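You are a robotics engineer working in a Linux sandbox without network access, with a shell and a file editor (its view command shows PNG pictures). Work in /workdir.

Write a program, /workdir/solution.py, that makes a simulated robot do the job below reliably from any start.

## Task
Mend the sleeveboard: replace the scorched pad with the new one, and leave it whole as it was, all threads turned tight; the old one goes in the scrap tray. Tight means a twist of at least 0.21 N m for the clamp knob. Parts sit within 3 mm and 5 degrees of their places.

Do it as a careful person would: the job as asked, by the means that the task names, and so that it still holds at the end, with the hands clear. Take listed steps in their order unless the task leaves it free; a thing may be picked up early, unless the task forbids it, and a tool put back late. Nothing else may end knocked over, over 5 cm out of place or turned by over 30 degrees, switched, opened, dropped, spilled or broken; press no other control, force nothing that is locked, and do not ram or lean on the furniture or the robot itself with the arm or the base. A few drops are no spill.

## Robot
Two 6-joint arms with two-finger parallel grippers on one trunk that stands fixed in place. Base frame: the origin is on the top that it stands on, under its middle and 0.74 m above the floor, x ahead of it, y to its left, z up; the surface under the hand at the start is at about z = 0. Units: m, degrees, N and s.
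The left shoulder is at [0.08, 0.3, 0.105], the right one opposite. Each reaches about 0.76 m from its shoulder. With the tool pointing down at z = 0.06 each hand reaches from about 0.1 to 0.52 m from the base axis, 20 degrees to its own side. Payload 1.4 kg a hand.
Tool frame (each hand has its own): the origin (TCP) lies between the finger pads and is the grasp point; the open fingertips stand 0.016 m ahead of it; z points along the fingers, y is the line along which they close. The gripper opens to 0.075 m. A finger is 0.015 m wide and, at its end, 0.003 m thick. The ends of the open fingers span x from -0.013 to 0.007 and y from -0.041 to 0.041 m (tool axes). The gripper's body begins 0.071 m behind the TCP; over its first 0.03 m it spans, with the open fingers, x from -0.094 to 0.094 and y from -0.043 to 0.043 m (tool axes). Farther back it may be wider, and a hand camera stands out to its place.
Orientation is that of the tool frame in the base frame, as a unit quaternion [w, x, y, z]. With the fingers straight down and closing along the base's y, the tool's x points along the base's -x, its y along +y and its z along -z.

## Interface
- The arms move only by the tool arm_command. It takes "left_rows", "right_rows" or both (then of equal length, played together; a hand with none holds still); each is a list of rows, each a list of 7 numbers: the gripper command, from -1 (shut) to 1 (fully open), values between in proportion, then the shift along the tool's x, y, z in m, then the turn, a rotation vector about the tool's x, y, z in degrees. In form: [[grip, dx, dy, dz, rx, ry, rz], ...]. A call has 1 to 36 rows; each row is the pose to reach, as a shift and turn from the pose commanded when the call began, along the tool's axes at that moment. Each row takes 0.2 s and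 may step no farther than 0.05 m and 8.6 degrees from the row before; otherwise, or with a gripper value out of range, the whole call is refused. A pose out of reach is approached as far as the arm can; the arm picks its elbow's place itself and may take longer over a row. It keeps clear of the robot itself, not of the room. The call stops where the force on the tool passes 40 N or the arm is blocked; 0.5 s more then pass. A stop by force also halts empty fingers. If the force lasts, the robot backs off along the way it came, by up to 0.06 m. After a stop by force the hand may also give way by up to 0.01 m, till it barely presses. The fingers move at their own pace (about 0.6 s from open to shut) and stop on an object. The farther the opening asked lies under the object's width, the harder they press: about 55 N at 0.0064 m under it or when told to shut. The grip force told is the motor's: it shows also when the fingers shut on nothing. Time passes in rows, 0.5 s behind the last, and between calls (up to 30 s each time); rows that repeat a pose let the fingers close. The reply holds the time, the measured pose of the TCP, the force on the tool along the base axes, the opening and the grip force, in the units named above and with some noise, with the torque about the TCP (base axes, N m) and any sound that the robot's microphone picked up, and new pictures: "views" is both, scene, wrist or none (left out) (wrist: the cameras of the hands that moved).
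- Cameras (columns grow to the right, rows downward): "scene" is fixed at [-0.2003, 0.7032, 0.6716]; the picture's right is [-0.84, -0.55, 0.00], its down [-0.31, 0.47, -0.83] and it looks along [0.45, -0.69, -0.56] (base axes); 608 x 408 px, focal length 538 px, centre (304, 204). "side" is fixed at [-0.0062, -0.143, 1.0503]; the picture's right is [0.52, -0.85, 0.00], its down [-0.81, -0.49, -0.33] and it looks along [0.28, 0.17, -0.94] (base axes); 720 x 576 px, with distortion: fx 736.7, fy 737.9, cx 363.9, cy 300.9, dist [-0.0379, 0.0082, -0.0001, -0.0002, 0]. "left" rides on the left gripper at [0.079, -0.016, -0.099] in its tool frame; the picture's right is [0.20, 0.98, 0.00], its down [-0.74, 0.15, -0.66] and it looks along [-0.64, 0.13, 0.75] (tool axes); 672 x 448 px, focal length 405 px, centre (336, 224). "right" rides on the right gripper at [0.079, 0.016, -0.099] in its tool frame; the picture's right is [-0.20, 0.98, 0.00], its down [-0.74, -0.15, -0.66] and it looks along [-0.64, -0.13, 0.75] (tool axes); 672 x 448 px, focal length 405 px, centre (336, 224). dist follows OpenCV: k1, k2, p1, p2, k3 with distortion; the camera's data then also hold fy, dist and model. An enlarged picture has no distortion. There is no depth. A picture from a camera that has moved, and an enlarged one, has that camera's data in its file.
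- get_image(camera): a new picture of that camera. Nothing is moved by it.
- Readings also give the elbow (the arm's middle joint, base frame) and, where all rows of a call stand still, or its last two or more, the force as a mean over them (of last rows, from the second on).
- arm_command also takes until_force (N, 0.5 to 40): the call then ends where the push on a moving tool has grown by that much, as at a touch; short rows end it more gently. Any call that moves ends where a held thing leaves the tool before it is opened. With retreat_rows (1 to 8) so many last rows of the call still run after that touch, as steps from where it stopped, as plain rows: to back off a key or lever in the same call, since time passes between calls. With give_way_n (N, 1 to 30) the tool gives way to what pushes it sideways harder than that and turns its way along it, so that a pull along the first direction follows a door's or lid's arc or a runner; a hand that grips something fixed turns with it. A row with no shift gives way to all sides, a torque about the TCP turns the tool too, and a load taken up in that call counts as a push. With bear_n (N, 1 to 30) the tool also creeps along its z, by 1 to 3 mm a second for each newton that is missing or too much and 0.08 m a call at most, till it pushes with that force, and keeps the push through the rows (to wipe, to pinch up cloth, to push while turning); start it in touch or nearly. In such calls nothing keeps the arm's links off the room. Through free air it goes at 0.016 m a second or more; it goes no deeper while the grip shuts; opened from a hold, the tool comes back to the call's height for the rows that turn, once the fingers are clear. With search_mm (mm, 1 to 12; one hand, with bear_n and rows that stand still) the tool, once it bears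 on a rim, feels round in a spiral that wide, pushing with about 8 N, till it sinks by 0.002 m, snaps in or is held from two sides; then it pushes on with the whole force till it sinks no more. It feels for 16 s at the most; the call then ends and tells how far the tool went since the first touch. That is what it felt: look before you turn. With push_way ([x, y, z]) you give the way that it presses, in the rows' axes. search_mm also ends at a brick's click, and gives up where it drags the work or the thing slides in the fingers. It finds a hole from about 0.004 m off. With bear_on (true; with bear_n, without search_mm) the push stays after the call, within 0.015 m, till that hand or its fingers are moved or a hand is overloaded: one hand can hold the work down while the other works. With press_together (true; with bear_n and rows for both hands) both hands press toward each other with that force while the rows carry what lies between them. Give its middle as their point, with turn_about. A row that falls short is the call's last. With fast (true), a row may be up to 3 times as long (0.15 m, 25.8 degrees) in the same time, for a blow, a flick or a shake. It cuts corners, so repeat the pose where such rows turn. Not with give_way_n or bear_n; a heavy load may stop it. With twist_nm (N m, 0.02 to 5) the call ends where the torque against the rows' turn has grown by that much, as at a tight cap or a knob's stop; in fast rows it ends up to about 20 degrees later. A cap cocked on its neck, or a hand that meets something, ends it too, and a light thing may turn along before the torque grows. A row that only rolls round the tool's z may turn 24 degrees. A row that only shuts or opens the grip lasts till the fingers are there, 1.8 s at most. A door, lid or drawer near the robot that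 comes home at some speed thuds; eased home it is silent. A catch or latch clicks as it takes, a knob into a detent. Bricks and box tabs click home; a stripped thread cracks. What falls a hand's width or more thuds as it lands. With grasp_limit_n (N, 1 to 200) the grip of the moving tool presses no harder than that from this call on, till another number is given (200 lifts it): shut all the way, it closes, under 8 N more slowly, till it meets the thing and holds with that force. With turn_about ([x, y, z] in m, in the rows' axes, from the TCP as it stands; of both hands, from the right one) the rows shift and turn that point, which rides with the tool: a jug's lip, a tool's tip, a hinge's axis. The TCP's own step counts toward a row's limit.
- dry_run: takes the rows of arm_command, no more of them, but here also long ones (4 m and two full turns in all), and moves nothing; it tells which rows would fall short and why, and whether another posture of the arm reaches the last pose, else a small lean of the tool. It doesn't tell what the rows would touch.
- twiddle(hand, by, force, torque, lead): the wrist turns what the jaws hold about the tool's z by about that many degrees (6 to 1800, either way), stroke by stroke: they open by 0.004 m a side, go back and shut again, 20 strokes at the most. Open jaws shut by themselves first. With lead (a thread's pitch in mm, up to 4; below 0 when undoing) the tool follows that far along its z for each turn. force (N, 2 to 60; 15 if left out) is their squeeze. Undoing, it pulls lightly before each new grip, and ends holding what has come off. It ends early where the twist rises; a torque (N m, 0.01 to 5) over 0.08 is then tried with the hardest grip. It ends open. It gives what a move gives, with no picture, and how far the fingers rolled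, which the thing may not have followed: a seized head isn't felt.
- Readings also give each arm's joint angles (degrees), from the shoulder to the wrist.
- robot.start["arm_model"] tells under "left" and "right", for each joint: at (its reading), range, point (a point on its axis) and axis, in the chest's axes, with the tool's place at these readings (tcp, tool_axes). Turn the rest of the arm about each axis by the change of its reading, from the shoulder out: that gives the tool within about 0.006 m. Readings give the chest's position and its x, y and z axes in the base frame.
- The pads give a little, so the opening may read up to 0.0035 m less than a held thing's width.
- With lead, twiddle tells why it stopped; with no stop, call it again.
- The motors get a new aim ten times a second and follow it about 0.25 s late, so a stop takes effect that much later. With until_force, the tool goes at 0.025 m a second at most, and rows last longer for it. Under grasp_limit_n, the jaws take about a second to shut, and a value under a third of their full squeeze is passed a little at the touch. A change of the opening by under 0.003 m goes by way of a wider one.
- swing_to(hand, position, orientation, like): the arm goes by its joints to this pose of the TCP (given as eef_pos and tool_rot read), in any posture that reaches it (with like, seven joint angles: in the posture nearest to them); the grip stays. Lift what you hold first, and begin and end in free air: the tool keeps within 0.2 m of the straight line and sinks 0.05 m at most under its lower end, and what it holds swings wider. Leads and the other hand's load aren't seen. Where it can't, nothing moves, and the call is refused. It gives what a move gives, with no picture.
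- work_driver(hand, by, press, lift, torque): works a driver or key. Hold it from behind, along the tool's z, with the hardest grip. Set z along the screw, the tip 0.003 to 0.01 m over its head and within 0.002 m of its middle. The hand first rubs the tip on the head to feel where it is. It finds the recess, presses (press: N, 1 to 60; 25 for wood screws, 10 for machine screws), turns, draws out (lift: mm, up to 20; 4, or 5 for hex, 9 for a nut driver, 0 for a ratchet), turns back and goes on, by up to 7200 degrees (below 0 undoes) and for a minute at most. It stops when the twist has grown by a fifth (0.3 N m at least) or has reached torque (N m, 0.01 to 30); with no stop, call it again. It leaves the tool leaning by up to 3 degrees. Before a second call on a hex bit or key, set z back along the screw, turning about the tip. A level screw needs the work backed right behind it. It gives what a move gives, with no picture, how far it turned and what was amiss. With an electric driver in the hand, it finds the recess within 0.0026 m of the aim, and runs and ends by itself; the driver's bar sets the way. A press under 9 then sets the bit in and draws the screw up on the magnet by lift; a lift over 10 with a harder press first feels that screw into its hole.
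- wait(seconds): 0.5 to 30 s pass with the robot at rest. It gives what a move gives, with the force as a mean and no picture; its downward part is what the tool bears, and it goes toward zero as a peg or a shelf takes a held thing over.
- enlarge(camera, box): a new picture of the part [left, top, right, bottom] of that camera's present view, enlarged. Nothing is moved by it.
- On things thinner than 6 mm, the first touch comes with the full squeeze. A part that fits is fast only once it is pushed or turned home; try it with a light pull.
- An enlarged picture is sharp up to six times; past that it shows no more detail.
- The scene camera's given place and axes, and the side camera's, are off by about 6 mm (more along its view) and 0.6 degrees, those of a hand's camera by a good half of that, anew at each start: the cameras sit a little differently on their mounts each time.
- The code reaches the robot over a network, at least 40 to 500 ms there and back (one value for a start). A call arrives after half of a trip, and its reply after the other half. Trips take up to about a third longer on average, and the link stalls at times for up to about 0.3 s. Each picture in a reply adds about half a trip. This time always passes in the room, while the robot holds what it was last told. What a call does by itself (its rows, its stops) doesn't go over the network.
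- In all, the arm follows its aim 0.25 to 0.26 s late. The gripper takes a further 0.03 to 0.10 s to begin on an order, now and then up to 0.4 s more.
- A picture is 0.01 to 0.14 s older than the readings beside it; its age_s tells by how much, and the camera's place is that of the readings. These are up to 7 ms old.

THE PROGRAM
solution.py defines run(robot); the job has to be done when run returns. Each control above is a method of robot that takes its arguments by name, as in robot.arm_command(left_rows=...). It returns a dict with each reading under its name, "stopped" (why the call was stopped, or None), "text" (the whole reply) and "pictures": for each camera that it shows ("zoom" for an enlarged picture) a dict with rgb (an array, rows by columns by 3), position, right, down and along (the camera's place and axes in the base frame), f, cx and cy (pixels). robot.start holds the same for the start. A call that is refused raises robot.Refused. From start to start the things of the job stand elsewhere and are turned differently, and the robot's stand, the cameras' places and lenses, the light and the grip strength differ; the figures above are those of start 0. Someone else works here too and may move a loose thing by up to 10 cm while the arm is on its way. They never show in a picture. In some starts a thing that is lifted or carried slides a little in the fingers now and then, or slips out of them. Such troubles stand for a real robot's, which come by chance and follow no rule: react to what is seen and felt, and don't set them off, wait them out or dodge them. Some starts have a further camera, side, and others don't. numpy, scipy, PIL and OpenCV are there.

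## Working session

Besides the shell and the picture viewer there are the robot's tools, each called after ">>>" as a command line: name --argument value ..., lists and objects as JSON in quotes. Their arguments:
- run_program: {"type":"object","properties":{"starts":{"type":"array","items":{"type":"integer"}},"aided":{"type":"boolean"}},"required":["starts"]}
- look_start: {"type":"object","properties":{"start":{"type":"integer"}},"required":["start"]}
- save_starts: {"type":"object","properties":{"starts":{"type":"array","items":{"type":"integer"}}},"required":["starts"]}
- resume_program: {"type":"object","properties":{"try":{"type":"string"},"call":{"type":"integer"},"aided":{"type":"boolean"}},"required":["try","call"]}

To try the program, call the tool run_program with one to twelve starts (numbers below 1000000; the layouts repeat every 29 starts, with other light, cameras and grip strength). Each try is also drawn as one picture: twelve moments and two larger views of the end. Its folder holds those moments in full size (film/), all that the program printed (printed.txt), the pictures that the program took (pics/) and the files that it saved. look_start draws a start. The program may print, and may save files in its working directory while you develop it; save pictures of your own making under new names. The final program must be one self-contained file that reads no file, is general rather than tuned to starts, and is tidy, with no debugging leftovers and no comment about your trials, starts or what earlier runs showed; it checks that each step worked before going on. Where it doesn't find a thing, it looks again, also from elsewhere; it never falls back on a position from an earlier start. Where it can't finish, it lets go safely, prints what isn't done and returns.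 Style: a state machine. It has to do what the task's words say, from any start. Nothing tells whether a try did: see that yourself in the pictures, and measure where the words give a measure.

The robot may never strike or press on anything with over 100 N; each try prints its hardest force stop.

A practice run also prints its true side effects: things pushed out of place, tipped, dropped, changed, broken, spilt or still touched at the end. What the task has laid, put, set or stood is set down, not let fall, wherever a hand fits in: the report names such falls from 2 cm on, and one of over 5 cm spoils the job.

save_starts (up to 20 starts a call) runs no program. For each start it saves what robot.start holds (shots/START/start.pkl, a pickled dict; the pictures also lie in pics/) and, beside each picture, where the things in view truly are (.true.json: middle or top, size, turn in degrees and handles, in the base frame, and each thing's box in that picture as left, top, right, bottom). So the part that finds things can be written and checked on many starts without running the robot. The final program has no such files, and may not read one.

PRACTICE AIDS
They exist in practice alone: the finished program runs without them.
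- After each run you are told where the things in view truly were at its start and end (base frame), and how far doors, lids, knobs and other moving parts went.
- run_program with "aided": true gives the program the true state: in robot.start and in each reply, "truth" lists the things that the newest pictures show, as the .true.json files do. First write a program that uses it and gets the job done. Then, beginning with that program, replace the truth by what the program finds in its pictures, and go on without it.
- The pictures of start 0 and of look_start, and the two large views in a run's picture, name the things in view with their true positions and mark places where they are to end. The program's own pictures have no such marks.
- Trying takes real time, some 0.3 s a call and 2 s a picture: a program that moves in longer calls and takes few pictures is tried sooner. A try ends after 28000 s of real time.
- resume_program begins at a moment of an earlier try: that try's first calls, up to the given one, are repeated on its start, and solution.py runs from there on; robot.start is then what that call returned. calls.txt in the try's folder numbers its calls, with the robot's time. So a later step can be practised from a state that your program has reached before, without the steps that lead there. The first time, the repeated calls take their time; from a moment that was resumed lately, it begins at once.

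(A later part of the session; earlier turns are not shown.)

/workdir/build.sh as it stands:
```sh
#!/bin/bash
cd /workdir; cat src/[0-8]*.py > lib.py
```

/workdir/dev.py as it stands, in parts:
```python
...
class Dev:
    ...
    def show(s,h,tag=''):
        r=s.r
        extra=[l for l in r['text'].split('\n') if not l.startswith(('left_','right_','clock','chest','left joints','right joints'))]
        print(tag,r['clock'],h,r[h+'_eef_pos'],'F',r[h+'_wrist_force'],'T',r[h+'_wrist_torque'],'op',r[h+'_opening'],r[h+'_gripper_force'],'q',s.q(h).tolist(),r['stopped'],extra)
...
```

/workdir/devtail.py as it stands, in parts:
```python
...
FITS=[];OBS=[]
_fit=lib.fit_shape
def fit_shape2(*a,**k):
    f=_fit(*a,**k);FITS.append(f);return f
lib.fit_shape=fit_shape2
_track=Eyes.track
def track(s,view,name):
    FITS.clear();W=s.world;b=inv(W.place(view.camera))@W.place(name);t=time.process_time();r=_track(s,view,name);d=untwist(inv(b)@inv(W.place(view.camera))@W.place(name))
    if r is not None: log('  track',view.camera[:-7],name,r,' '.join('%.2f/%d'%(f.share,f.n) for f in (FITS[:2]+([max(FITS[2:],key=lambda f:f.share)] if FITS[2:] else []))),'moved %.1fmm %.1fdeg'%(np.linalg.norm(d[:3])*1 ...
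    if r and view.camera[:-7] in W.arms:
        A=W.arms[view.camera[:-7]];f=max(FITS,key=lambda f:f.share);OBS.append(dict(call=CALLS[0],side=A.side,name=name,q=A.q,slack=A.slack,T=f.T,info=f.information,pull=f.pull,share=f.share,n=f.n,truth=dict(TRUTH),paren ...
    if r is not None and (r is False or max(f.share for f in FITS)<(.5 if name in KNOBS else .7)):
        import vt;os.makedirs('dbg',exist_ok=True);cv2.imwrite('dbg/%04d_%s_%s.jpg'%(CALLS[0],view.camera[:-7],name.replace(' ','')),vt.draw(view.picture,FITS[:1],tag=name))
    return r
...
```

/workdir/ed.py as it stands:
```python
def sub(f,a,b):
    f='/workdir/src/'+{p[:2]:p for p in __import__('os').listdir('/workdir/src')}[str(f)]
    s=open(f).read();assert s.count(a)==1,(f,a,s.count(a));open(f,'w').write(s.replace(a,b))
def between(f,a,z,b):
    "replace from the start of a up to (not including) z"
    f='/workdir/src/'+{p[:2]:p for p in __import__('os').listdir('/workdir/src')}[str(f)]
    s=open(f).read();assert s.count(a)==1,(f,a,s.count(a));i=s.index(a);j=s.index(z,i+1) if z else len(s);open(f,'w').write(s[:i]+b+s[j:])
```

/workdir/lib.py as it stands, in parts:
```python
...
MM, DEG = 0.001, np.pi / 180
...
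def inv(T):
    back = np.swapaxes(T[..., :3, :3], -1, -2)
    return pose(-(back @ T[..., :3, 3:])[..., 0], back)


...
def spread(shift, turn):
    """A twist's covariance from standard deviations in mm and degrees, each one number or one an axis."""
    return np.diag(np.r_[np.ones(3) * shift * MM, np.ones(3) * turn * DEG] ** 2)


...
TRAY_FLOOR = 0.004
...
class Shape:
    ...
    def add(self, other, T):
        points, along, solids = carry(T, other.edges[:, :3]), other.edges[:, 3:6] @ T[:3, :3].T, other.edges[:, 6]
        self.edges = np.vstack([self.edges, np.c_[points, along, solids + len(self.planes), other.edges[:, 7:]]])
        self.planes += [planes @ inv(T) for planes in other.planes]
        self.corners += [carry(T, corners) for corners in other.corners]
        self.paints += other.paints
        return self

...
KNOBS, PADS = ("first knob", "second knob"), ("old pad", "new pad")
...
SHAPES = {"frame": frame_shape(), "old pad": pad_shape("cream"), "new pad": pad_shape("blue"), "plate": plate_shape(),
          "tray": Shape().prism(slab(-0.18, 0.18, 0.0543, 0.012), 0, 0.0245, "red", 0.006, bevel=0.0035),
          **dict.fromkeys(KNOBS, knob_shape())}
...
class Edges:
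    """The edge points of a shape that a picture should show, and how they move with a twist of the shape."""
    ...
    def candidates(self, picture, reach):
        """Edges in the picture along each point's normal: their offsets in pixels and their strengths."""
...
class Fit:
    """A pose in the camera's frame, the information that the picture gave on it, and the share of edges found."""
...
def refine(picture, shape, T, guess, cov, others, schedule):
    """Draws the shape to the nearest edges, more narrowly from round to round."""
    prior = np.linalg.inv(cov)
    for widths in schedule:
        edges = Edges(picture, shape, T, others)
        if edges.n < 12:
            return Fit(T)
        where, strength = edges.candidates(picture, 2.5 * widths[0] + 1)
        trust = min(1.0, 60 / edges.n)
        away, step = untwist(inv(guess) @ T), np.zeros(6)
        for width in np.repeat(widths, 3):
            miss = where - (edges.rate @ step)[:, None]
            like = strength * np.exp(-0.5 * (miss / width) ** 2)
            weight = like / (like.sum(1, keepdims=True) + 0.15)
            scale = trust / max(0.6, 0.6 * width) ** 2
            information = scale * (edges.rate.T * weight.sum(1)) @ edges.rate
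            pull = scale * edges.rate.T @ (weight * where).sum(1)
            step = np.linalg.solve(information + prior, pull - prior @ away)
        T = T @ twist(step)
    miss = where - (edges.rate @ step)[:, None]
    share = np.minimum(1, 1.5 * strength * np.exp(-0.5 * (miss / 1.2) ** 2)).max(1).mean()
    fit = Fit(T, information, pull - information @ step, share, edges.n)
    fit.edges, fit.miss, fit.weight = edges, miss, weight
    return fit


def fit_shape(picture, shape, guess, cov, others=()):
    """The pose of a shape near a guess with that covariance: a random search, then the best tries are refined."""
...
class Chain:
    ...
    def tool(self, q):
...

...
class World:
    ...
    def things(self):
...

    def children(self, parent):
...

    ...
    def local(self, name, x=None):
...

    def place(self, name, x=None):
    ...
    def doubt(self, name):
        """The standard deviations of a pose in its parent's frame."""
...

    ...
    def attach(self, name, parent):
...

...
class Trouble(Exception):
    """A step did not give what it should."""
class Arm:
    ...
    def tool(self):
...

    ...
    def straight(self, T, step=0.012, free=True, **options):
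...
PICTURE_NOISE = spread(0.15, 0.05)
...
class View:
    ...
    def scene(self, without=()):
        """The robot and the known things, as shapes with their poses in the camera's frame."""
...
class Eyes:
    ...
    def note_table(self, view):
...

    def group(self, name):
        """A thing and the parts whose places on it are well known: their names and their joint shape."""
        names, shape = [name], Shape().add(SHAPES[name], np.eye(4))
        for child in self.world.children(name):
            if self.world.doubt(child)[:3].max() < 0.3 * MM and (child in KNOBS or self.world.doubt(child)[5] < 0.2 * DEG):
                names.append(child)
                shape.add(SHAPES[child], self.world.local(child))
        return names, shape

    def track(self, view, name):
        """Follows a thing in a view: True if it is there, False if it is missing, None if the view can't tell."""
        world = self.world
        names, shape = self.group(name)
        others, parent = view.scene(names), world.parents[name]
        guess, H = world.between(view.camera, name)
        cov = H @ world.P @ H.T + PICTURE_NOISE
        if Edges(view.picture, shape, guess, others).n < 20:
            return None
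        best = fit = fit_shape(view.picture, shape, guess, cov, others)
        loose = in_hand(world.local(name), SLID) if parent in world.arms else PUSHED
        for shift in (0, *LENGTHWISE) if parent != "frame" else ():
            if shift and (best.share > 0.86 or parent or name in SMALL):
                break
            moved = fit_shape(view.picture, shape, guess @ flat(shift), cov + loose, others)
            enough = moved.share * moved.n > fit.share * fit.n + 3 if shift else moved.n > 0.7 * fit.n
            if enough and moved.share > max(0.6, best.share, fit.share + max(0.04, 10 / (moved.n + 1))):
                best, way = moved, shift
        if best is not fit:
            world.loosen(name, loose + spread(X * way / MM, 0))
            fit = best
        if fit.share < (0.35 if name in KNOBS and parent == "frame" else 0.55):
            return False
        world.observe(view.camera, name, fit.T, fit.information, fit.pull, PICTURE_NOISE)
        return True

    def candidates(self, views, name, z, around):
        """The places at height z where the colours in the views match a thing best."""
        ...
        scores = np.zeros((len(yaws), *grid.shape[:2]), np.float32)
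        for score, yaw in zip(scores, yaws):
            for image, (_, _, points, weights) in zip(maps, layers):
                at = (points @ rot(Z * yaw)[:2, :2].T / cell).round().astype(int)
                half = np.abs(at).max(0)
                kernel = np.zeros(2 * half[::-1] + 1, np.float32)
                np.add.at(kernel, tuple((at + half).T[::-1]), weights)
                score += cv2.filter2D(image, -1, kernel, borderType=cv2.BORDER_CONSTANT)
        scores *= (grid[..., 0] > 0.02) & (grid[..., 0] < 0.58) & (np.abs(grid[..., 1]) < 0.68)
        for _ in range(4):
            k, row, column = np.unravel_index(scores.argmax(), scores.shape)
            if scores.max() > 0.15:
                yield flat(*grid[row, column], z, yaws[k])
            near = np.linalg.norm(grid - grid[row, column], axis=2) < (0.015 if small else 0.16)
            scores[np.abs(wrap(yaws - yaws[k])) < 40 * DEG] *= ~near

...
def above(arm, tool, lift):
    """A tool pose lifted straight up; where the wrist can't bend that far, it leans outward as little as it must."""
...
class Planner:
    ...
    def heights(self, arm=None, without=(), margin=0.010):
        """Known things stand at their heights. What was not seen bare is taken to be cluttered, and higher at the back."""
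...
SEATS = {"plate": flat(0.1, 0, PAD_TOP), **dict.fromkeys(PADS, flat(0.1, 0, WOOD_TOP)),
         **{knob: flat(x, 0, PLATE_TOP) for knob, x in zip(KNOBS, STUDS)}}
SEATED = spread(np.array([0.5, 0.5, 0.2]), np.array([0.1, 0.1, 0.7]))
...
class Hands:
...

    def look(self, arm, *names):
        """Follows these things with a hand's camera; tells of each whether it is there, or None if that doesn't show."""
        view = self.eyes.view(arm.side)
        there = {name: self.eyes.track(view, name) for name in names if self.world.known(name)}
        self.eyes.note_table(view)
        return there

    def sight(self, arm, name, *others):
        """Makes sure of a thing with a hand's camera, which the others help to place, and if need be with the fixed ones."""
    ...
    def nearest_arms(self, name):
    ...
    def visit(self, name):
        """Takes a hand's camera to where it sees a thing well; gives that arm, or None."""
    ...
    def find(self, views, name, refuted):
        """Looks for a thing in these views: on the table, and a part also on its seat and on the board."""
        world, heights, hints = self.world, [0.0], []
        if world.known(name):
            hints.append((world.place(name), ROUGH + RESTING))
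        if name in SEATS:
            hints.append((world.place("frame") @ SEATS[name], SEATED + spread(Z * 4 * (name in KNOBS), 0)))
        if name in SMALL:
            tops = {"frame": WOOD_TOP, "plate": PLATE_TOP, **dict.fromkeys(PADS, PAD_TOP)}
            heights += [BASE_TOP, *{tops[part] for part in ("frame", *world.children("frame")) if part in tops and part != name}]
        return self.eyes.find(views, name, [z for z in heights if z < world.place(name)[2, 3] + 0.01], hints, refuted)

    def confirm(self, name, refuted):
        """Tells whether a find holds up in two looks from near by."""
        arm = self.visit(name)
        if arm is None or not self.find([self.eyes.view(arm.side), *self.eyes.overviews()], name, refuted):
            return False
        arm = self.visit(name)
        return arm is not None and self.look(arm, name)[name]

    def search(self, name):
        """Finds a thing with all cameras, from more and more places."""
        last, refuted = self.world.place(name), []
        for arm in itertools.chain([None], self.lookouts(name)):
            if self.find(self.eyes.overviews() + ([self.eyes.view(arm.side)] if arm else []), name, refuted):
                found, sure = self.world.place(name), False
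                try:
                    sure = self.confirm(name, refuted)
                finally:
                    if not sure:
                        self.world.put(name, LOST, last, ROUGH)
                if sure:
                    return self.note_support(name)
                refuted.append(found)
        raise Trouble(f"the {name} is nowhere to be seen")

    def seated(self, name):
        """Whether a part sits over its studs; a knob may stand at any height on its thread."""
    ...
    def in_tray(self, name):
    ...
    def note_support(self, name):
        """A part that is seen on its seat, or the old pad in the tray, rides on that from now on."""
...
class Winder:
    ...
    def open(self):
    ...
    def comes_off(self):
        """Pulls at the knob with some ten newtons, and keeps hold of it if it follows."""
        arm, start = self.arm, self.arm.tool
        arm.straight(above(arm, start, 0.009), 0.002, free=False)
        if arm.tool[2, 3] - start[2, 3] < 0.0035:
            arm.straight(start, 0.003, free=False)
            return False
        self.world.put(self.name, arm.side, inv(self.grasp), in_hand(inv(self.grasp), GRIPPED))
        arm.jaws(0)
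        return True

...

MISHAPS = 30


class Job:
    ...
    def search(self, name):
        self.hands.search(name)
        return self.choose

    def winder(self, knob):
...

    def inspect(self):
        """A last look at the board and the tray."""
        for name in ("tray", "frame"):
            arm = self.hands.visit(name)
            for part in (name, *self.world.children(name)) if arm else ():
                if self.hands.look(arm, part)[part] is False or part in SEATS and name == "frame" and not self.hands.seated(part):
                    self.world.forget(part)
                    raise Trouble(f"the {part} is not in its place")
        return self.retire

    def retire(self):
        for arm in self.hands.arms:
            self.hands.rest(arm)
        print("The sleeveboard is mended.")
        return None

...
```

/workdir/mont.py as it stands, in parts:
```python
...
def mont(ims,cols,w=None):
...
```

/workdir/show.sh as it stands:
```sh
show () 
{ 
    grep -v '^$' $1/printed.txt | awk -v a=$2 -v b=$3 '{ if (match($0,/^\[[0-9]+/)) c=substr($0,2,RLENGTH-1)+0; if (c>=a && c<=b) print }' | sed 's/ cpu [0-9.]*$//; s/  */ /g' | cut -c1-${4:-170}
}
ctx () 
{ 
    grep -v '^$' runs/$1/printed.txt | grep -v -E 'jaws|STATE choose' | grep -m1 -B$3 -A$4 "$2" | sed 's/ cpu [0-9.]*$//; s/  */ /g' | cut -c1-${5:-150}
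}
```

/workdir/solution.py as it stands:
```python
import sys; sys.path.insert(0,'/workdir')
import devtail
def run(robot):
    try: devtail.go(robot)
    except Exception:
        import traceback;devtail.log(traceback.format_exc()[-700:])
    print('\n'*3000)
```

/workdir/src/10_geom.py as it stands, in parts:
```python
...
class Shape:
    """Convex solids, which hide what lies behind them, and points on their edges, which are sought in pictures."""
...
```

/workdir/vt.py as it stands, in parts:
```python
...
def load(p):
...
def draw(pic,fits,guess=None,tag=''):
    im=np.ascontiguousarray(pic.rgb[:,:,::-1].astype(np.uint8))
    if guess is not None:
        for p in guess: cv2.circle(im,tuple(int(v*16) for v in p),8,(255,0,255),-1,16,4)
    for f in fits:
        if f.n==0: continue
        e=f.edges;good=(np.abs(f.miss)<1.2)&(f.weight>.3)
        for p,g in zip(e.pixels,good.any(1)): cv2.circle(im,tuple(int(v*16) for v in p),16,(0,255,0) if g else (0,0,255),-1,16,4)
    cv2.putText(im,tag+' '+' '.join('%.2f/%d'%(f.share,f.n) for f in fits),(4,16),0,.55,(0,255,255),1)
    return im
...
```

```bash
cd /workdir && . show.sh && show runs/022_start115 636 780 150 | grep -v -E 'jaws|choose|doubt' | cut -c1-140; ls runs/022_start115/dbg | grep -i secondknob | tr '\n' ' '; python3 - <<'E'
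import cv2,glob
from mont import mont
fs=sorted(glob.glob('/workdir/runs/022_start115/dbg/0[67]*secondknob*'))[:6]
ims=[cv2.resize(cv2.imread(f)[100:300,236:436],None,fx=2.2,fy=2.2,interpolation=cv2.INTER_CUBIC) for f in fs]
for im,f in zip(ims,fs): cv2.putText(im,f.split('/')[-1],(4,16),0,.5,(0,255,255),1)
cv2.imwrite('/workdir/view/a.jpg',mont(ims,3),[1,92])
E
```

```text
[636 1305s] STATE fit_knob ['second knob'] wall 1681
[636 1305s] travel right to [281. -72. 161.] off 1.0
[638 1306s] track right second knob True 0.56/27 0.57/28 moved 1.7mm 0.8deg err 5.7 -16.2 -2.8 yaw 0.0 tilt 3.4/4 0.2s
[640 1308s] track right frame True 0.93/191 0.93/191 moved 1.3mm 0.1deg err 8.1 -17.9 0.7 yaw -0.7 tilt 0.1/0 0.6s
[648 1318s] track right second knob True 0.56/38 0.56/38 moved 0.2mm 2.4deg err 6.8 -17.2 -2.4 yaw 0.0 tilt 2.5/2 0.2s
[650 1320s] track right frame True 0.83/165 0.85/160 0.85/160 moved 2.2mm 0.4deg err 8.1 -17.9 0.7 yaw -0.7 tilt 0.1/0 5.2s
Trouble: the right arm's joints do not go that far.
[650 1320s] STATE recover wall 1702
[655 1331s] STATE fit_knob ['second knob'] wall 1711
[656 1335s] travel right to [ 177. -137. 49.] off 1.9
[658 1336s] track right second knob True 0.75/37 0.78/37 moved 0.5mm 1.0deg err 3.4 -15.0 -2.5 yaw 0.0 tilt 0.8/2 0.1s
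[668 1350s] lower right left 3.9 side [0.5 1. ] F [0.8 1.2 9.7]
[673 1354s] track right frame True 0.85/47 0.86/47 0.86/47 moved 0.5mm 0.2deg err 8.1 -17.9 0.7 yaw -0.7 tilt 0.1/0 1.8s
[673 1354s] track right second knob True 0.77/58 0.77/58 moved 2.1mm 0.1deg err 4.3 -15.9 -0.2 yaw 0.0 tilt 0.0/0 0.2s
[673 1354s] note_support second knob None
[673 1354s] transfer second knob right x -3 lean 8 
[676 1360s] travel right to [ 176. -136. 46.] off 1.0
[678 1361s] track right frame True 0.87/54 0.89/53 moved 0.4mm 0.2deg err 8.1 -17.4 0.8 yaw -0.8 tilt 0.1/0 0.2s
[678 1361s] track right second knob True 0.82/58 0.82/58 moved 0.4mm 0.0deg err 4.3 -15.8 -0.3 yaw 0.0 tilt 0.0/0 0.1s
[683 1368s] lower right left 0.1 side [-0.4 0.7] F [-0.1 0.6 0.9]
[687 1373s] track right second knob True 0.75/38 0.77/37 moved 2.0mm 2.3deg err 3.1 -14.7 -1.0 yaw 0.0 tilt 2.3/0 0.2s
[689 1384s] travel right to [281. -70. 161.] off 1.8
[691 1385s] track right second knob False 0.54/28 0.56/29 moved 0.0mm 0.0deg err 4.8 -17.6 -1.4 yaw 0.0 tilt 3.0/3 0.1s
[693 1386s] track right second knob True 0.58/29 0.58/29 moved 1.1mm 2.0deg err 5.3 -17.8 -0.7 yaw 0.0 tilt 2.7/3 0.2s
[695 1388s] track right frame True 0.85/160 0.85/158 0.85/158 moved 1.9mm 0.2deg err 8.1 -17.5 0.8 yaw -0.8 tilt 0.1/0 5.1s
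[703 1403s] track right second knob False 0.51/32 0.55/31 moved 0.0mm 0.0deg err 6.3 -18.5 0.1 yaw 0.0 tilt 0.1/0 0.1s
[705 1404s] track right second knob False 0.54/32 0.55/31 moved 0.0mm 0.0deg err 6.4 -18.4 -0.8 yaw 0.0 tilt 0.2/0 0.2s
Trouble: the second knob does not lie right in the fingers.
[705 1404s] STATE recover wall 1785
[710 1411s] STATE fit_knob ['second knob'] wall 1790
[711 1412s] travel right to [281. -70. 160.] off 1.1
[713 1413s] track right second knob False 0.49/28 0.48/28 moved 0.0mm 0.0deg err 6.2 -18.4 -0.3 yaw 0.0 tilt 2.8/3 0.2s
[715 1415s] track right second knob False 0.48/28 0.53/27 moved 0.0mm 0.0deg err 6.1 -18.4 -0.3 yaw 0.0 tilt 2.8/3 0.3s
Trouble: the second knob does not lie right in the fingers.
[715 1415s] STATE recover wall 1796
[720 1420s] STATE fit_knob ['second knob'] wall 1800
[721 1425s] travel right to [102. -93. 47.] off 1.1
[723 1426s] track right second knob True 0.89/39 0.89/39 moved 0.5mm 0.9deg err 6.9 -14.2 0.1 yaw 0.0 tilt 0.8/0 0.2s
[731 1438s] lower right left 5.7 side [-0.1 0.8] F [-1.2 1.5 8.5]
[736 1443s] track right frame True 0.79/52 0.81/53 0.77/50 moved 0.9mm 0.2deg err 8.1 -17.5 0.8 yaw -0.8 tilt 0.1/0 1.5s
[736 1443s] track right second knob True 0.94/57 0.94/57 moved 0.7mm 0.0deg err 6.5 -14.3 -0.0 yaw 0.0 tilt 0.0/0 0.2s
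[736 1443s] note_support second knob None
[736 1443s] transfer second knob right x -3 lean 8 
[741 1452s] travel right to [102. -93. 46.] off 0.7
[743 1453s] track right frame True 0.79/69 0.88/67 0.88/67 moved 1.1mm 0.2deg err 8.3 -17.5 0.8 yaw -0.7 tilt 0.1/0 2.0s
[743 1453s] track right second knob True 0.92/60 0.92/60 moved 0.3mm 0.0deg err 6.3 -14.7 0.1 yaw 0.0 tilt 0.0/0 0.1s
[749 1464s] lower right left -0.2 side [-0.4 -0.6] F [0. 1.7 2.1]
[753 1468s] track right second knob True 0.93/39 0.93/39 moved 0.4mm 0.0deg err 6.8 -14.7 0.6 yaw 0.0 tilt 0.3/0 0.1s
[754 1474s] travel right to [282. -70. 159.] off 1.4
[756 1475s] track right second knob True 0.62/27 0.64/27 moved 0.2mm 0.5deg err 5.1 -17.8 0.5 yaw 0.0 tilt 3.2/3 0.1s
[758 1477s] track right frame True 0.89/138 0.89/138 moved 3.5mm 0.4deg err 8.2 -17.4 0.8 yaw -0.7 tilt 0.1/0 0.5s
[762 1482s] track right second knob True 0.55/32 0.54/34 moved 0.2mm 0.0deg err 6.7 -18.7 0.7 yaw 0.0 tilt 0.1/0 0.1s
[764 1483s] track right frame True 0.88/118 0.89/119 moved 0.5mm 0.1deg err 8.2 -17.5 0.8 yaw -0.8 tilt 0.1/0 0.8s
[768 1490s] lower right left 3.5 side [-0.2 -0.1] F [4.7 3.5 4.6]
[770 1498s] swing True yaw 375 (375..545) rise 5.81 off [-0.7 0. 1. ] F [1.9 1.5 2.6] T [-0.1 -0.07 0.09]
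[772 1501s] comes_off False F [3.3 1.9 1.4]
[777 1505s] track right frame True 0.91/63 0.91/64 moved 0.9mm 0.4deg err 8.2 -17.4 0.8 yaw -0.8 tilt 0.1/0 0.3s
[777 1505s] track right second knob True 0.85/60 moved 1.0mm 0.1deg err 6.5 -18.9 1.3 yaw 0.0 tilt 0.1/0 0.1s
[777 1505s] measure rise 6.59 true [0.128, 0.128]
[777 1505s] STATE tighten_knob ['first knob'] wall 1881
[779 1512s] travel right to [ 240. -426. 187.] off 2.4
0629_right_secondknob.jpg 0631_right_secondknob.jpg 0691_right_secondknob.jpg 0703_right_secondknob.jpg 0705_right_secondknob.jpg 0713_right_secondknob.jpg 0715_right_secondknob.jpg 
```

View /workdir/view/a.jpg

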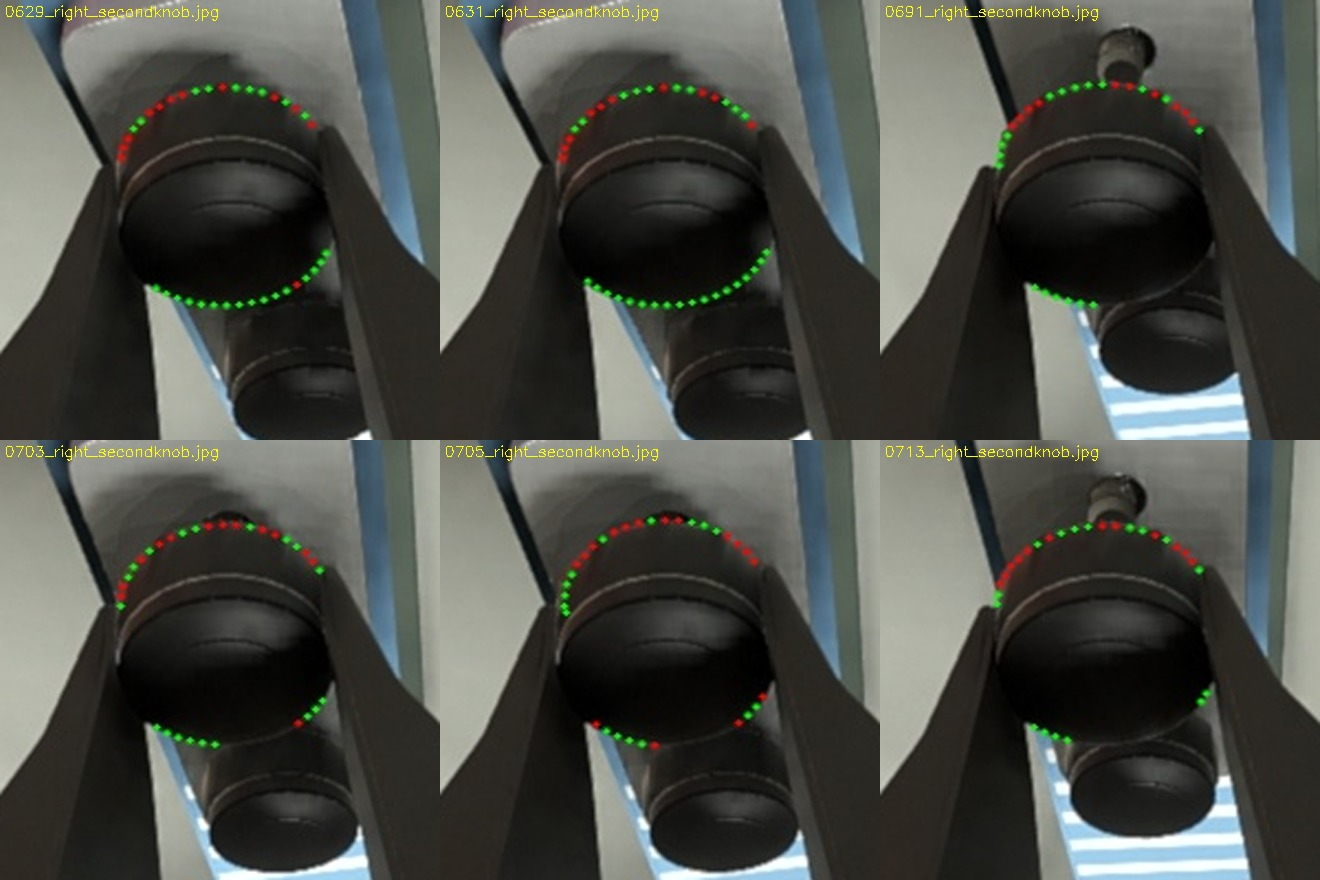

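```bash
cd /workdir && . show.sh && ctx 022_start121 'do not go that far' 12 10 150; echo; grep -E 'track (left|right) frame|STATE' runs/022_start121/printed.txt | grep -v choose | awk '/STATE/{print $1,$2,$4,$5,$6; if(l)print "    ",l; next}{l=$0; sub(/.*err/,"err",l)}' | head -50
```

```text
[373 863s] note_support old pad tray
[373 863s] STATE fit_part ['new pad'] wall 1053
[373 863s] transfer new pad left x -64 lean 24 
[375 872s] travel right to [ 240. -426. 187.] off 3.3
[378 877s] travel left to [389. 366. 69.] off 0.9
[380 878s] track left new pad True 0.99/118 0.99/118 moved 0.8mm 0.1deg err -9.2 9.0 0.0 yaw 0.2 tilt 0.1/0 0.3s
[389 894s] lower left left -2.2 side [0.7 0.1] F [0.3 0.3 1.2]
[397 906s] track left new pad True 0.99/121 0.99/121 moved 3.0mm 4.2deg err -9.4 8.7 0.6 yaw 0.1 tilt 3.3/3 0.2s
[403 927s] travel left to [ 252. -111. 157.] off 1.2
[405 929s] track left new pad True 0.43/120 1.00/117 moved 4.3mm 7.8deg err -6.9 7.4 1.9 yaw 0.4 tilt 7.8/8 0.3s
[407 931s] track left frame True 0.95/53 0.97/53 moved 3.0mm 0.2deg err -5.6 8.8 0.1 yaw 0.5 tilt 0.2/0 0.3s
[407 931s] doubt_between left frame 1.0
Trouble: the left arm's joints do not go that far.
[407 931s] STATE recover wall 1094
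[412 938s] STATE fit_part ['new pad'] wall 1099
[414 944s] travel left to [302. 211. 74.] off 0.4
[416 946s] track left new pad True 0.99/117 0.99/117 moved 0.0mm 0.1deg err -8.5 8.1 -0.4 yaw 0.1 tilt 0.2/0 0.2s
[424 960s] lower left left 5.3 side [-0.8 -0.1] F [ 0.3 -1.1 6.1]
[429 966s] track left frame True 0.85/27 0.85/27 0.88/26 moved 1.2mm 0.2deg err -5.7 8.8 0.1 yaw 0.5 tilt 0.2/0 1.4s
[429 966s] track left new pad True 1.00/119 1.00/119 moved 2.1mm 0.2deg err -8.3 8.3 0.2 yaw 0.1 tilt 0.1/0 0.3s
[429 966s] note_support new pad None
[429 966s] transfer new pad left x -64 lean 24 
[436 978s] travel left to [301. 212. 69.] off 1.1

[0 0s] rise wall 2
[7 16s] find_board wall 9
[12 23s] calibrate wall 121
     err -2.9 1.9 0.0 yaw -0.5 tilt 0.0/0 1.6s
[60 161s] search ['tray'] wall
     err -5.8 1.8 0.0 yaw -0.4 tilt 0.0/0 0.4s
[70 178s] search ['new pad']
     err -5.8 1.8 0.0 yaw -0.4 tilt 0.0/0 0.4s
[81 201s] undo_knob ['first knob']
     err -5.8 1.8 0.0 yaw -0.4 tilt 0.0/0 0.4s
[173 436s] put_aside ['first knob']
     err -6.3 9.2 -0.3 yaw -0.0 tilt 0.1/0 9.6s
[190 472s] undo_knob ['second knob']
     err -6.2 9.2 -0.3 yaw -0.0 tilt 0.1/0 1.1s
[272 686s] put_aside ['second knob']
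     err -5.2 10.7 -0.3 yaw 0.7 tilt 0.1/0 9.5s
[288 720s] remove_part ['plate'] wall
     err -3.5 10.0 -0.2 yaw -0.1 tilt 0.1/0 1.7s
[309 756s] put_aside ['plate'] wall
     err -5.3 9.3 -0.1 yaw 0.2 tilt 0.1/0 0.9s
[326 784s] scrap_part ['old pad']
     err -5.3 9.3 -0.1 yaw 0.2 tilt 0.1/0 0.9s
[373 863s] fit_part ['new pad']
     err -5.3 9.1 0.0 yaw 0.4 tilt 0.1/0 0.7s
[407 931s] recover wall 1094
     err -5.6 8.8 0.1 yaw 0.5 tilt 0.2/0 0.3s
[412 938s] fit_part ['new pad']
     err -5.6 8.8 0.1 yaw 0.5 tilt 0.2/0 0.3s
[554 1179s] fit_part ['plate'] wall
     err -6.4 9.3 0.3 yaw 0.6 tilt 0.1/0 0.2s
[601 1259s] fit_knob ['first knob']
     err -6.5 9.3 0.4 yaw 0.6 tilt 0.1/0 0.5s
[649 1351s] fit_knob ['second knob']
     err -6.1 7.6 0.7 yaw 0.6 tilt 0.1/0 0.5s
[697 1452s] tighten_knob ['first knob']
     err -6.0 8.7 0.8 yaw 0.7 tilt 0.1/0 0.3s
[781 1719s] tighten_knob ['second knob']
     err -6.1 8.7 0.7 yaw 0.6 tilt 0.1/0 8.1s
[860 1977s] inspect wall 2223
     err -6.0 8.7 0.7 yaw 0.7 tilt 0.1/0 5.7s
[876 2010s] retire wall 2251
     err -6.0 8.9 0.7 yaw 0.7 tilt 0.1/0 5.7s
```

```bash
cd /workdir && python3 - <<'E'
import pickle,numpy as np,glob
from devtail import *
for r in sorted(glob.glob('runs/022_*')):
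    OBS,_=pickle.load(open(r+'/obs.pkl','rb'));last=None;out=[]
    for o in OBS:
        t=o['truth'].get('sleeveboard frame')
        if not t: continue
        c=np.r_[np.array(t[0]['centre'][:2])*1e3,t[0].get('yaw',0)]
        if last is None or np.abs(c-last).max()>1.5:
            if last is not None: out.append((o['call'],(c-last).round(0).tolist()))
            last=c
    print(r,out)
E
. show.sh; show runs/022_start121 81 130 150 | grep -v -E 'choose|doubt|measure' | head -50
```

```text
runs/022_start106 []
runs/022_start107 []
runs/022_start108 []
runs/022_start110 []
runs/022_start111 []
runs/022_start112 []
runs/022_start113 []
runs/022_start114 []
runs/022_start115 []
runs/022_start118 []
runs/022_start121 [(264, [-3.0, -1.0, -2.0])]
runs/022_start130 []
[81 201s] track left new pad True 1.00/198 1.00/198 moved 1.5mm 0.3deg err -9.2 10.6 0.0 yaw 0.2 tilt 0.1/0 0.3s
[81 201s] note_support new pad None
[81 201s] STATE undo_knob ['first knob'] wall 435
[82 203s] jaws right 47.1
[83 206s] travel left to [240. 426. 187.] off 2.0
[86 213s] travel right to [ 192. -135. 158.] off 1.0
[88 215s] track right frame True 0.92/226 0.92/226 moved 2.4mm 0.4deg err -6.2 9.3 -0.3 yaw -0.0 tilt 0.1/0 0.7s
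[88 215s] track right first knob True 0.98/56 moved 0.2mm 0.0deg err -6.0 9.5 -0.3 yaw 0.0 tilt 0.1/0 0.1s
[93 224s] lower right left -0.8 side [0.2 0.2] F [0.6 0.2 1.9]
[95 225s] track right frame True 0.90/241 0.90/242 moved 0.1mm 0.1deg err -6.2 9.3 -0.3 yaw -0.0 tilt 0.1/0 0.9s
[95 225s] track right first knob True 0.95/57 moved 0.2mm 0.0deg err -6.0 9.4 -0.4 yaw 0.0 tilt 0.1/0 0.1s
[96 228s] jaws right 29.2
[98 247s] swing True yaw 625 (380..625) rise 0.85 off [-1. 0.6 1.9] F [1. 1.8 1.4] T [-0.04 0.13 -0.02]
[100 250s] jaws right 47.3
[101 253s] swing True yaw 380 (380..625) rise 0.85 off [-1.7 0.2 -0.6] F [ 0.7 -1. 1.3] T [ 0.04 -0.05 0.04]
[103 254s] track right frame True 0.89/190 0.89/190 moved 1.4mm 0.2deg err -6.2 9.3 -0.3 yaw -0.0 tilt 0.1/0 0.7s
[103 254s] track right first knob True 0.97/57 moved 0.3mm 0.0deg err -6.0 9.4 -0.6 yaw 0.0 tilt 0.1/0 0.1s
[108 263s] jaws right 31.0
[110 279s] swing True yaw 625 (380..625) rise 1.58 off [-1.1 0.3 -0.6] F [-0.1 2.8 2.5] T [ 0.04 -0.12 -0.01]
[112 281s] jaws right 46.6
[113 284s] swing True yaw 380 (380..625) rise 1.58 off [ 0.2 0.7 -0.2] F [1.9 0.1 2.5] T [0.01 0.02 0.04]
[115 286s] track right frame True 0.89/189 0.89/189 moved 1.2mm 0.2deg err -6.2 9.3 -0.3 yaw -0.0 tilt 0.1/0 0.7s
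[115 286s] track right first knob True 0.98/57 moved 0.2mm 0.0deg err -6.0 9.4 -0.7 yaw 0.0 tilt 0.1/0 0.1s
[117 291s] jaws right 30.0
[119 307s] swing True yaw 625 (380..625) rise 2.39 off [-1. 0.4 0.9] F [-0.9 3.3 0.1] T [-0.12 0.08 -0.08]
[121 310s] jaws right 47.3
[122 313s] swing True yaw 380 (380..625) rise 2.39 off [-0.3 1.2 -1.2] F [1.1 0.2 0.4] T [ 0. -0.03 0.08]
[124 315s] track right frame True 0.90/185 0.90/185 moved 1.0mm 0.2deg err -6.2 9.3 -0.3 yaw -0.0 tilt 0.1/0 0.8s
[124 315s] track right first knob True 0.94/57 moved 0.1mm 0.0deg err -6.0 9.4 0.1 yaw 0.0 tilt 0.1/0 0.1s
[127 321s] jaws right 30.7
[129 337s] swing True yaw 624 (380..625) rise 3.27 off [-0.2 0.3 -1.4] F [-0.6 2.6 1.8] T [ 0.12 -0.06 -0.04]
```

```bash
cd /workdir && . show.sh; show runs/022_start121 236 275 170 | grep -v -E 'choose|doubt' | head -50
```

```text
[236 594s] track right frame True 0.99/95 0.99/95 moved 1.2mm 0.2deg err -6.2 9.4 -0.3 yaw -0.0 tilt 0.1/0 0.3s
[236 594s] track right second knob True 0.88/59 moved 0.1mm 0.0deg err -5.3 9.7 0.3 yaw 0.0 tilt 0.1/0 0.1s
[236 594s] measure rise 3.56 true [0.009, 0.125]
[238 598s] jaws right 30.3
[239 611s] swing True yaw 609 (370..610) rise 4.39 off [-1. -0.1 0.2] F [ 1.6 1.6 -0.5] T [-0.03 0.14 -0.04]
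[241 613s] jaws right 46.5
[242 617s] swing True yaw 370 (370..610) rise 4.39 off [0.5 1.5 0. ] F [ 2.9 -0.8 1.6] T [ 0.02 -0.1 0.01]
[244 618s] track right frame True 0.98/97 0.98/97 moved 1.2mm 0.2deg err -6.2 9.4 -0.3 yaw -0.0 tilt 0.1/0 0.5s
[244 618s] track right second knob True 0.83/61 moved 0.3mm 0.0deg err -5.3 9.7 -0.1 yaw 0.0 tilt 0.1/0 0.1s
[244 618s] measure rise 4.23 true [0.009, 0.126]
[246 622s] jaws right 31.1
[247 631s] swing True yaw 609 (370..610) rise 5.06 off [-0.6 0.4 0.3] F [ 0.4 4. -1.4] T [-0.14 0.02 -0.07]
[249 634s] comes_off False F [-2.1 0. -1.7]
[251 637s] jaws right 47.0
[252 640s] swing True yaw 370 (370..610) rise 5.06 off [-0.6 0.9 0.7] F [ 1.4 -1. 1.8] T [ 0.04 -0.01 0.03]
[254 641s] track right frame True 0.98/93 0.98/92 moved 2.4mm 0.5deg err -5.2 9.4 -0.3 yaw 1.0 tilt 0.1/0 0.3s
[254 641s] track right second knob True 0.83/62 moved 0.4mm 0.1deg err -3.3 9.7 -0.2 yaw 0.0 tilt 0.1/0 0.0s
[254 641s] measure rise 5.13 true [0.009, 0.127]
[256 645s] jaws right 30.5
[257 654s] swing True yaw 609 (370..610) rise 5.96 off [-2.5 1.3 0.3] F [ 1.4 2. -2.2] T [-0.01 -0.08 -0.07]
[259 657s] comes_off False F [-4.1 1.4 3.1]
[261 660s] jaws right 47.1
[262 663s] swing True yaw 370 (370..610) rise 5.96 off [ 0.7 -0.4 0.1] F [ 4.3 -1.7 2.1] T [ 0.01 -0.03 0.05]
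[264 664s] track right frame True 0.94/89 0.96/90 moved 5.9mm 1.4deg err -3.1 10.3 -0.3 yaw 2.0 tilt 0.1/0 0.5s
[264 664s] track right second knob True 0.79/56 moved 0.9mm 0.1deg err 0.6 9.6 -0.3 yaw 0.0 tilt 0.1/0 0.1s
[264 664s] measure rise 6.00 true [0.009, 0.128]
[266 669s] jaws right 29.6
[267 679s] swing True yaw 609 (370..610) rise 6.82 off [-5.8 3.3 -1.7] F [-0.4 2.3 1. ] T [ 0.06 0.02 -0.04]
[269 683s] jaws right 29.1
[269 683s] comes_off True F [-0.5 -0.1 -3.1]
[272 686s] track right frame True 0.56/511 0.79/488 0.79/488 moved 2.7mm 1.2deg err -5.2 10.7 -0.3 yaw 0.7 tilt 0.1/0 9.5s
[272 686s] track right second knob True 0.84/36 0.86/37 moved 1.5mm 0.5deg err -5.0 10.6 -0.7 yaw 0.0 tilt 8.9/11 0.2s
[272 686s] STATE put_aside ['second knob'] wall 926
[273 700s] travel right to [ 307. -245. 47.] off 1.6
[275 701s] track right second knob True 0.89/36 0.91/37 moved 0.4mm 0.8deg err -5.3 10.7 -1.0 yaw 0.0 tilt 0.6/2 0.1s
```

```bash
cd /workdir && python3 - <<'E'
import pickle,numpy as np,glob
from devtail import *
rows=[]
for r in sorted(glob.glob('runs/022_*')):
    S=pickle.load(open(r+'/sends.pkl','rb'));_,ch=pickle.load(open(r+'/obs.pkl','rb'))
    for s in S:
        if 'comes_off' in s['caller'] and 'jaws' not in s['caller']:
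            c=ch[s['side']];dz=(c.tool(s['q'])[2,3]-c.tool(s['q0'])[2,3])*1e3;da=(c.tool(s['aim'])[2,3]-c.tool(s['q0'])[2,3])*1e3
            if da>5: rows.append((dz,da,s['F'][2],'undo' in s['caller']))
R=np.array(rows)
for u in (1,0):
    X_=R[R[:,3]==u];X_=X_[np.argsort(X_[:,0])]
    print('undo' if u else 'start');print(' '.join('%.1f/%.0f/%.0f'%tuple(x[:3]) for x in X_))
E
```

```text
undo
-0.2/5/-4 -0.2/10/-9 -0.1/9/-8 -0.1/8/-4 -0.1/9/-8 -0.1/9/-8 -0.1/9/-8 0.0/10/-8 0.0/10/-2 0.0/9/-9 0.0/10/-8 0.0/9/-9 0.0/10/-9 0.0/8/-5 0.1/12/-13 0.1/10/-9 0.1/10/-7 0.1/10/-10 0.1/10/-6 0.2/9/-10 0.2/10/-10 0.2/12/-7 0.2/10/-10 0.2/9/-8 0.2/9/-9 0.2/11/-11 0.3/15/-8 0.3/12/-13 0.3/11/-10 0.3/10/-11 0.3/11/-11 0.3/11/-10 0.3/10/-7 0.3/10/-8 0.3/9/-8 0.3/10/-10 0.3/11/-10 0.3/11/-9 0.3/10/-6 0.4/14/-8 0.4/15/-8 0.4/14/-5 0.4/14/-11 0.4/15/-10 0.4/9/-8 0.4/11/-10 0.4/10/-9 0.4/10/-5 0.4/10/-7 0.4/11/-7 0.5/12/-13 0.5/13/-10 0.5/10/-9 0.5/10/-9 0.7/13/-10 0.8/14/-8 5.8/14/-3 6.7/10/-2 6.9/9/-2 7.4/8/-2 7.7/10/-2 7.7/9/-1 7.9/10/-2 7.9/11/-3 7.9/9/-3 8.1/12/-1 8.1/10/-2 8.2/11/-2 8.3/10/-2 8.3/10/-5 8.4/9/-2 8.6/15/-2 8.6/10/-2 8.6/10/-2 8.6/10/-3 8.8/10/-2 8.9/13/-2 9.2/11/-2 9.4/10/-2 10.0/10/-3 10.1/11/-2 11.5/11/-3
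start
-0.1/11/-8 -0.1/11/-10 0.0/11/-9 0.0/9/-8 0.2/8/-7 0.2/12/-10 0.2/11/-9 0.2/10/-8 0.3/11/-9 0.3/10/-11 0.3/11/-10 0.3/10/-10 0.4/13/-12 0.4/13/-14 0.4/10/-9 0.4/11/-9 0.5/15/-10 0.5/16/-9 0.5/10/-8 0.5/9/-10 0.5/12/-9 0.6/11/-9 0.6/10/-10 0.6/12/-10 0.7/13/-12 0.7/11/-9 6.6/10/-2 9.8/11/-2
```

```bash
cd /workdir && cp -r src src_bak_ctx5 && cat > e3.py <<'E'
from ed import *
sub(20,'''    fit = Fit(T, information, pull - information @ step, share, edges.n)
    fit.edges, fit.miss, fit.weight = edges, miss, weight
    return fit
''','''    return Fit(T, information, pull - information @ step, share, edges.n)
''')
between(60,'    def group(self, name):','        best = fit = fit_shape(','''    def group(self, name):
        """A thing and the parts whose places on it are well known: their names and their joint shape."""
        names, shape = [name], Shape().add(SHAPES[name], np.eye(4))
        for child in self.world.children(name):
            shift, yaw = self.world.doubt(child)[:3].max(), self.world.doubt(child)[5]
            if child == "plate" or (shift < 0.3 * MM if child in KNOBS else shift < 0.45 * MM and yaw < 0.2 * DEG):
                names.append(child)
                shape.add(SHAPES[child], self.world.local(child))
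        return names, shape

    def showing(self, view, name):
        """How many edge points of a thing a view should show."""
        names, shape = self.group(name)
        return Edges(view.picture, shape, inv(self.world.place(view.camera)) @ self.world.place(name), view.scene(names)).n

    def track(self, view, name, least=0.55):
        """Follows a thing in a view: True if it is there, False if it is missing, None if the view can't tell.

        At least that share of its edges has to be found; fewer do for a knob that is known to be among dark things.
        """
        if self.showing(view, name) < 20:
            return None
        world = self.world
        names, shape = self.group(name)
        others, parent = view.scene(names), world.parents[name]
        guess, H = world.between(view.camera, name)
        cov = H @ world.P @ H.T + PICTURE_NOISE
''')
sub(60,'if fit.share < (0.35 if name in KNOBS and parent == "frame" else 0.55):','if fit.share < (0.33 if name in KNOBS and parent else least):')
sub(60,'''        scores *= (grid[..., 0] > 0.02) & (grid[..., 0] < 0.58) & (np.abs(grid[..., 1]) < 0.68)
''','''        scores *= (grid[..., 0] > 0.02) & (grid[..., 0] < 0.58) & (np.abs(grid[..., 1]) < 0.68)
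        if z > 0:
            board = inv(self.world.place("frame"))
            scores *= (np.abs(grid @ board[:2, :2].T + board[:2, 3]) < (0.165, 0.05)).all(2)
''')
between(80,'    def look(self, arm, *names):','        self.eyes.note_table(view)','''    def look(self, arm, *names):
        """Follows things with a hand's camera, the best seen first; tells of each whether it is there, or None."""
        view = self.eyes.view(arm.side)
        names = sorted(filter(self.world.known, names), key=lambda name: -self.eyes.showing(view, name))
        there = {name: self.eyes.track(view, name) for name in names}
''')
sub(80,'''"""Tells whether a find holds up in two looks from near by."""''','''"""Tells whether a find holds up in two looks from near by. The plate, with no colour of its own, has to fit well."""''')
sub(80,'return arm is not None and self.look(arm, name)[name]','return arm is not None and self.eyes.track(self.eyes.view(arm.side), name, 0.72 if name == "plate" else 0.55)')
sub(80,'"""Finds a thing with all cameras, from more and more places."""','"""Looks for a thing with all cameras, from more and more places; tells whether it was found."""')
sub(80,'''                if sure:
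                    return self.note_support(name)
                refuted.append(found)
        raise Trouble(f"the {name} is nowhere to be seen")
''','''                if sure:
                    self.note_support(name)
                    return True
                refuted.append(found)
        return False
''')
sub(88,'''        self.hands.search(name)
        return self.choose
''','''        if not self.hands.search(name):
            self.mishaps += VAIN_SEARCH
            raise Trouble(f"the {name} is nowhere to be seen")
        return self.choose
''')
sub(88,'MISHAPS = 30\n','MISHAPS = 30\nVAIN_SEARCH = 5\n')
between(88,'    def inspect(self):','    def retire(self):','''    def inspect(self):
        """A last look at the board with its parts, and at the old pad in the tray."""
        for name, *others in (("frame",), ("old pad", "tray")):
            self.hands.sight(self.hands.visit(name) or self.hands.nearest_arms(name)[0], name, *others)
        if not self.hands.in_tray("old pad"):
            self.world.attach("old pad", None)
            raise Trouble("the old pad does not lie in the tray")
        return self.retire

''')
sub(85,'''        """Pulls at the knob with some ten newtons, and keeps hold of it if it follows."""
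        arm, start = self.arm, self.arm.tool
        arm.straight(above(arm, start, 0.009), 0.002, free=False)
        if arm.tool[2, 3] - start[2, 3] < 0.0035:
''','''        """Pulls at the knob with a few newtons, and keeps hold of it if it follows."""
        arm, start = self.arm, self.arm.tool
        arm.straight(above(arm, start, 0.0065), 0.002, free=False)
        if arm.tool[2, 3] - start[2, 3] < 0.002:
''')
E
python3 e3.py && ./build.sh && python3 - <<'E'
import re
s=open('/workdir/devtail.py').read()
s=s.replace("f=_fit(*a,**k);FITS.append(f);return f","f=_fit(*a,**k);f.shape=a[1];f.others=a[4] if len(a)>4 else ();FITS.append(f);return f")
s=s.replace("def track(s,view,name):","def track(s,view,name,*aa):").replace("r=_track(s,view,name)","r=_track(s,view,name,*aa)")
open('/workdir/devtail.py','w').write(s)
s=open('/workdir/vt.py').read()
s=s.replace("e=f.edges;good=(np.abs(f.miss)<1.2)&(f.weight>.3)","e=Edges(pic,f.shape,f.T,f.others)\n        if e.n<1: continue\n        w,st=e.candidates(pic,4);good=(np.abs(w)<1.2)&(st>.3)")
open('/workdir/vt.py','w').write(s)
E
python3 -c "import devtail"
```

```text
(no output)
```

```bash
cd /workdir && cat > e4.py <<'E'
from ed import *
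sub(88,'''        for name, *others in (("frame",), ("old pad", "tray")):
            self.hands.sight(self.hands.visit(name) or self.hands.nearest_arms(name)[0], name, *others)
''','''        for name in ("frame", "tray", "old pad"):
            self.hands.sight(self.hands.visit(name) or self.hands.nearest_arms(name)[0], name)
''')
sub(60,'''        if z > 0:
            board = inv(self.world.place("frame"))
            scores *= (np.abs(grid @ board[:2, :2].T + board[:2, 3]) < (0.165, 0.05)).all(2)
''','''        if z > 0:
            support = inv(self.world.place("tray" if z == TRAY_FLOOR else "frame"))
            scores *= (np.abs(grid @ support[:2, :2].T + support[:2, 3]) < (0.17, 0.05)).all(2)
''')
sub(80,'''"""Looks for a thing in these views: on the table, and a part also on its seat and on the board."""''','''"""Looks for a thing in these views: on the table, and a part also on its seat, in the tray and on the board."""''')
sub(80,'''        if name in SEATS:
            hints.append((world.place("frame") @ SEATS[name], SEATED + spread(Z * 4 * (name in KNOBS), 0)))
''','''        if name in SEATS and world.place(name)[2, 3] > 0.002:
            hints.append((world.place("frame") @ SEATS[name], SEATED + spread(Z * 4 * (name in KNOBS), 0)))
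            heights.append(TRAY_FLOOR)
''')
E
python3 e4.py && ./build.sh && grep -n -A14 'def find(self, views, name, refuted)' lib.py
```

```text
1414:    def find(self, views, name, refuted):
1415-        """Looks for a thing in these views: on the table, and a part also on its seat, in the tray and on the board."""
1416-        world, heights, hints = self.world, [0.0], []
1417-        if world.known(name):
1418-            hints.append((world.place(name), ROUGH + RESTING))
1419-        if name in SEATS and world.place(name)[2, 3] > 0.002:
1420-            hints.append((world.place("frame") @ SEATS[name], SEATED + spread(Z * 4 * (name in KNOBS), 0)))
1421-            heights.append(TRAY_FLOOR)
1422-        if name in SMALL:
1423-            tops = {"frame": WOOD_TOP, "plate": PLATE_TOP, **dict.fromkeys(PADS, PAD_TOP)}
1424-            heights += [BASE_TOP, *{tops[part] for part in ("frame", *world.children("frame")) if part in tops and part != name}]
1425-        return self.eyes.find(views, name, [z for z in heights if z < world.place(name)[2, 3] + 0.01], hints, refuted)
1426-
1427-    def confirm(self, name, refuted):
1428-        """Tells whether a find holds up in two looks from near by. The plate, with no colour of its own, has to fit well."""
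```

```bash
cd /workdir && cp lib.py solution.py && cp lib.py lib_v1.py
```

```text
(no output)
```

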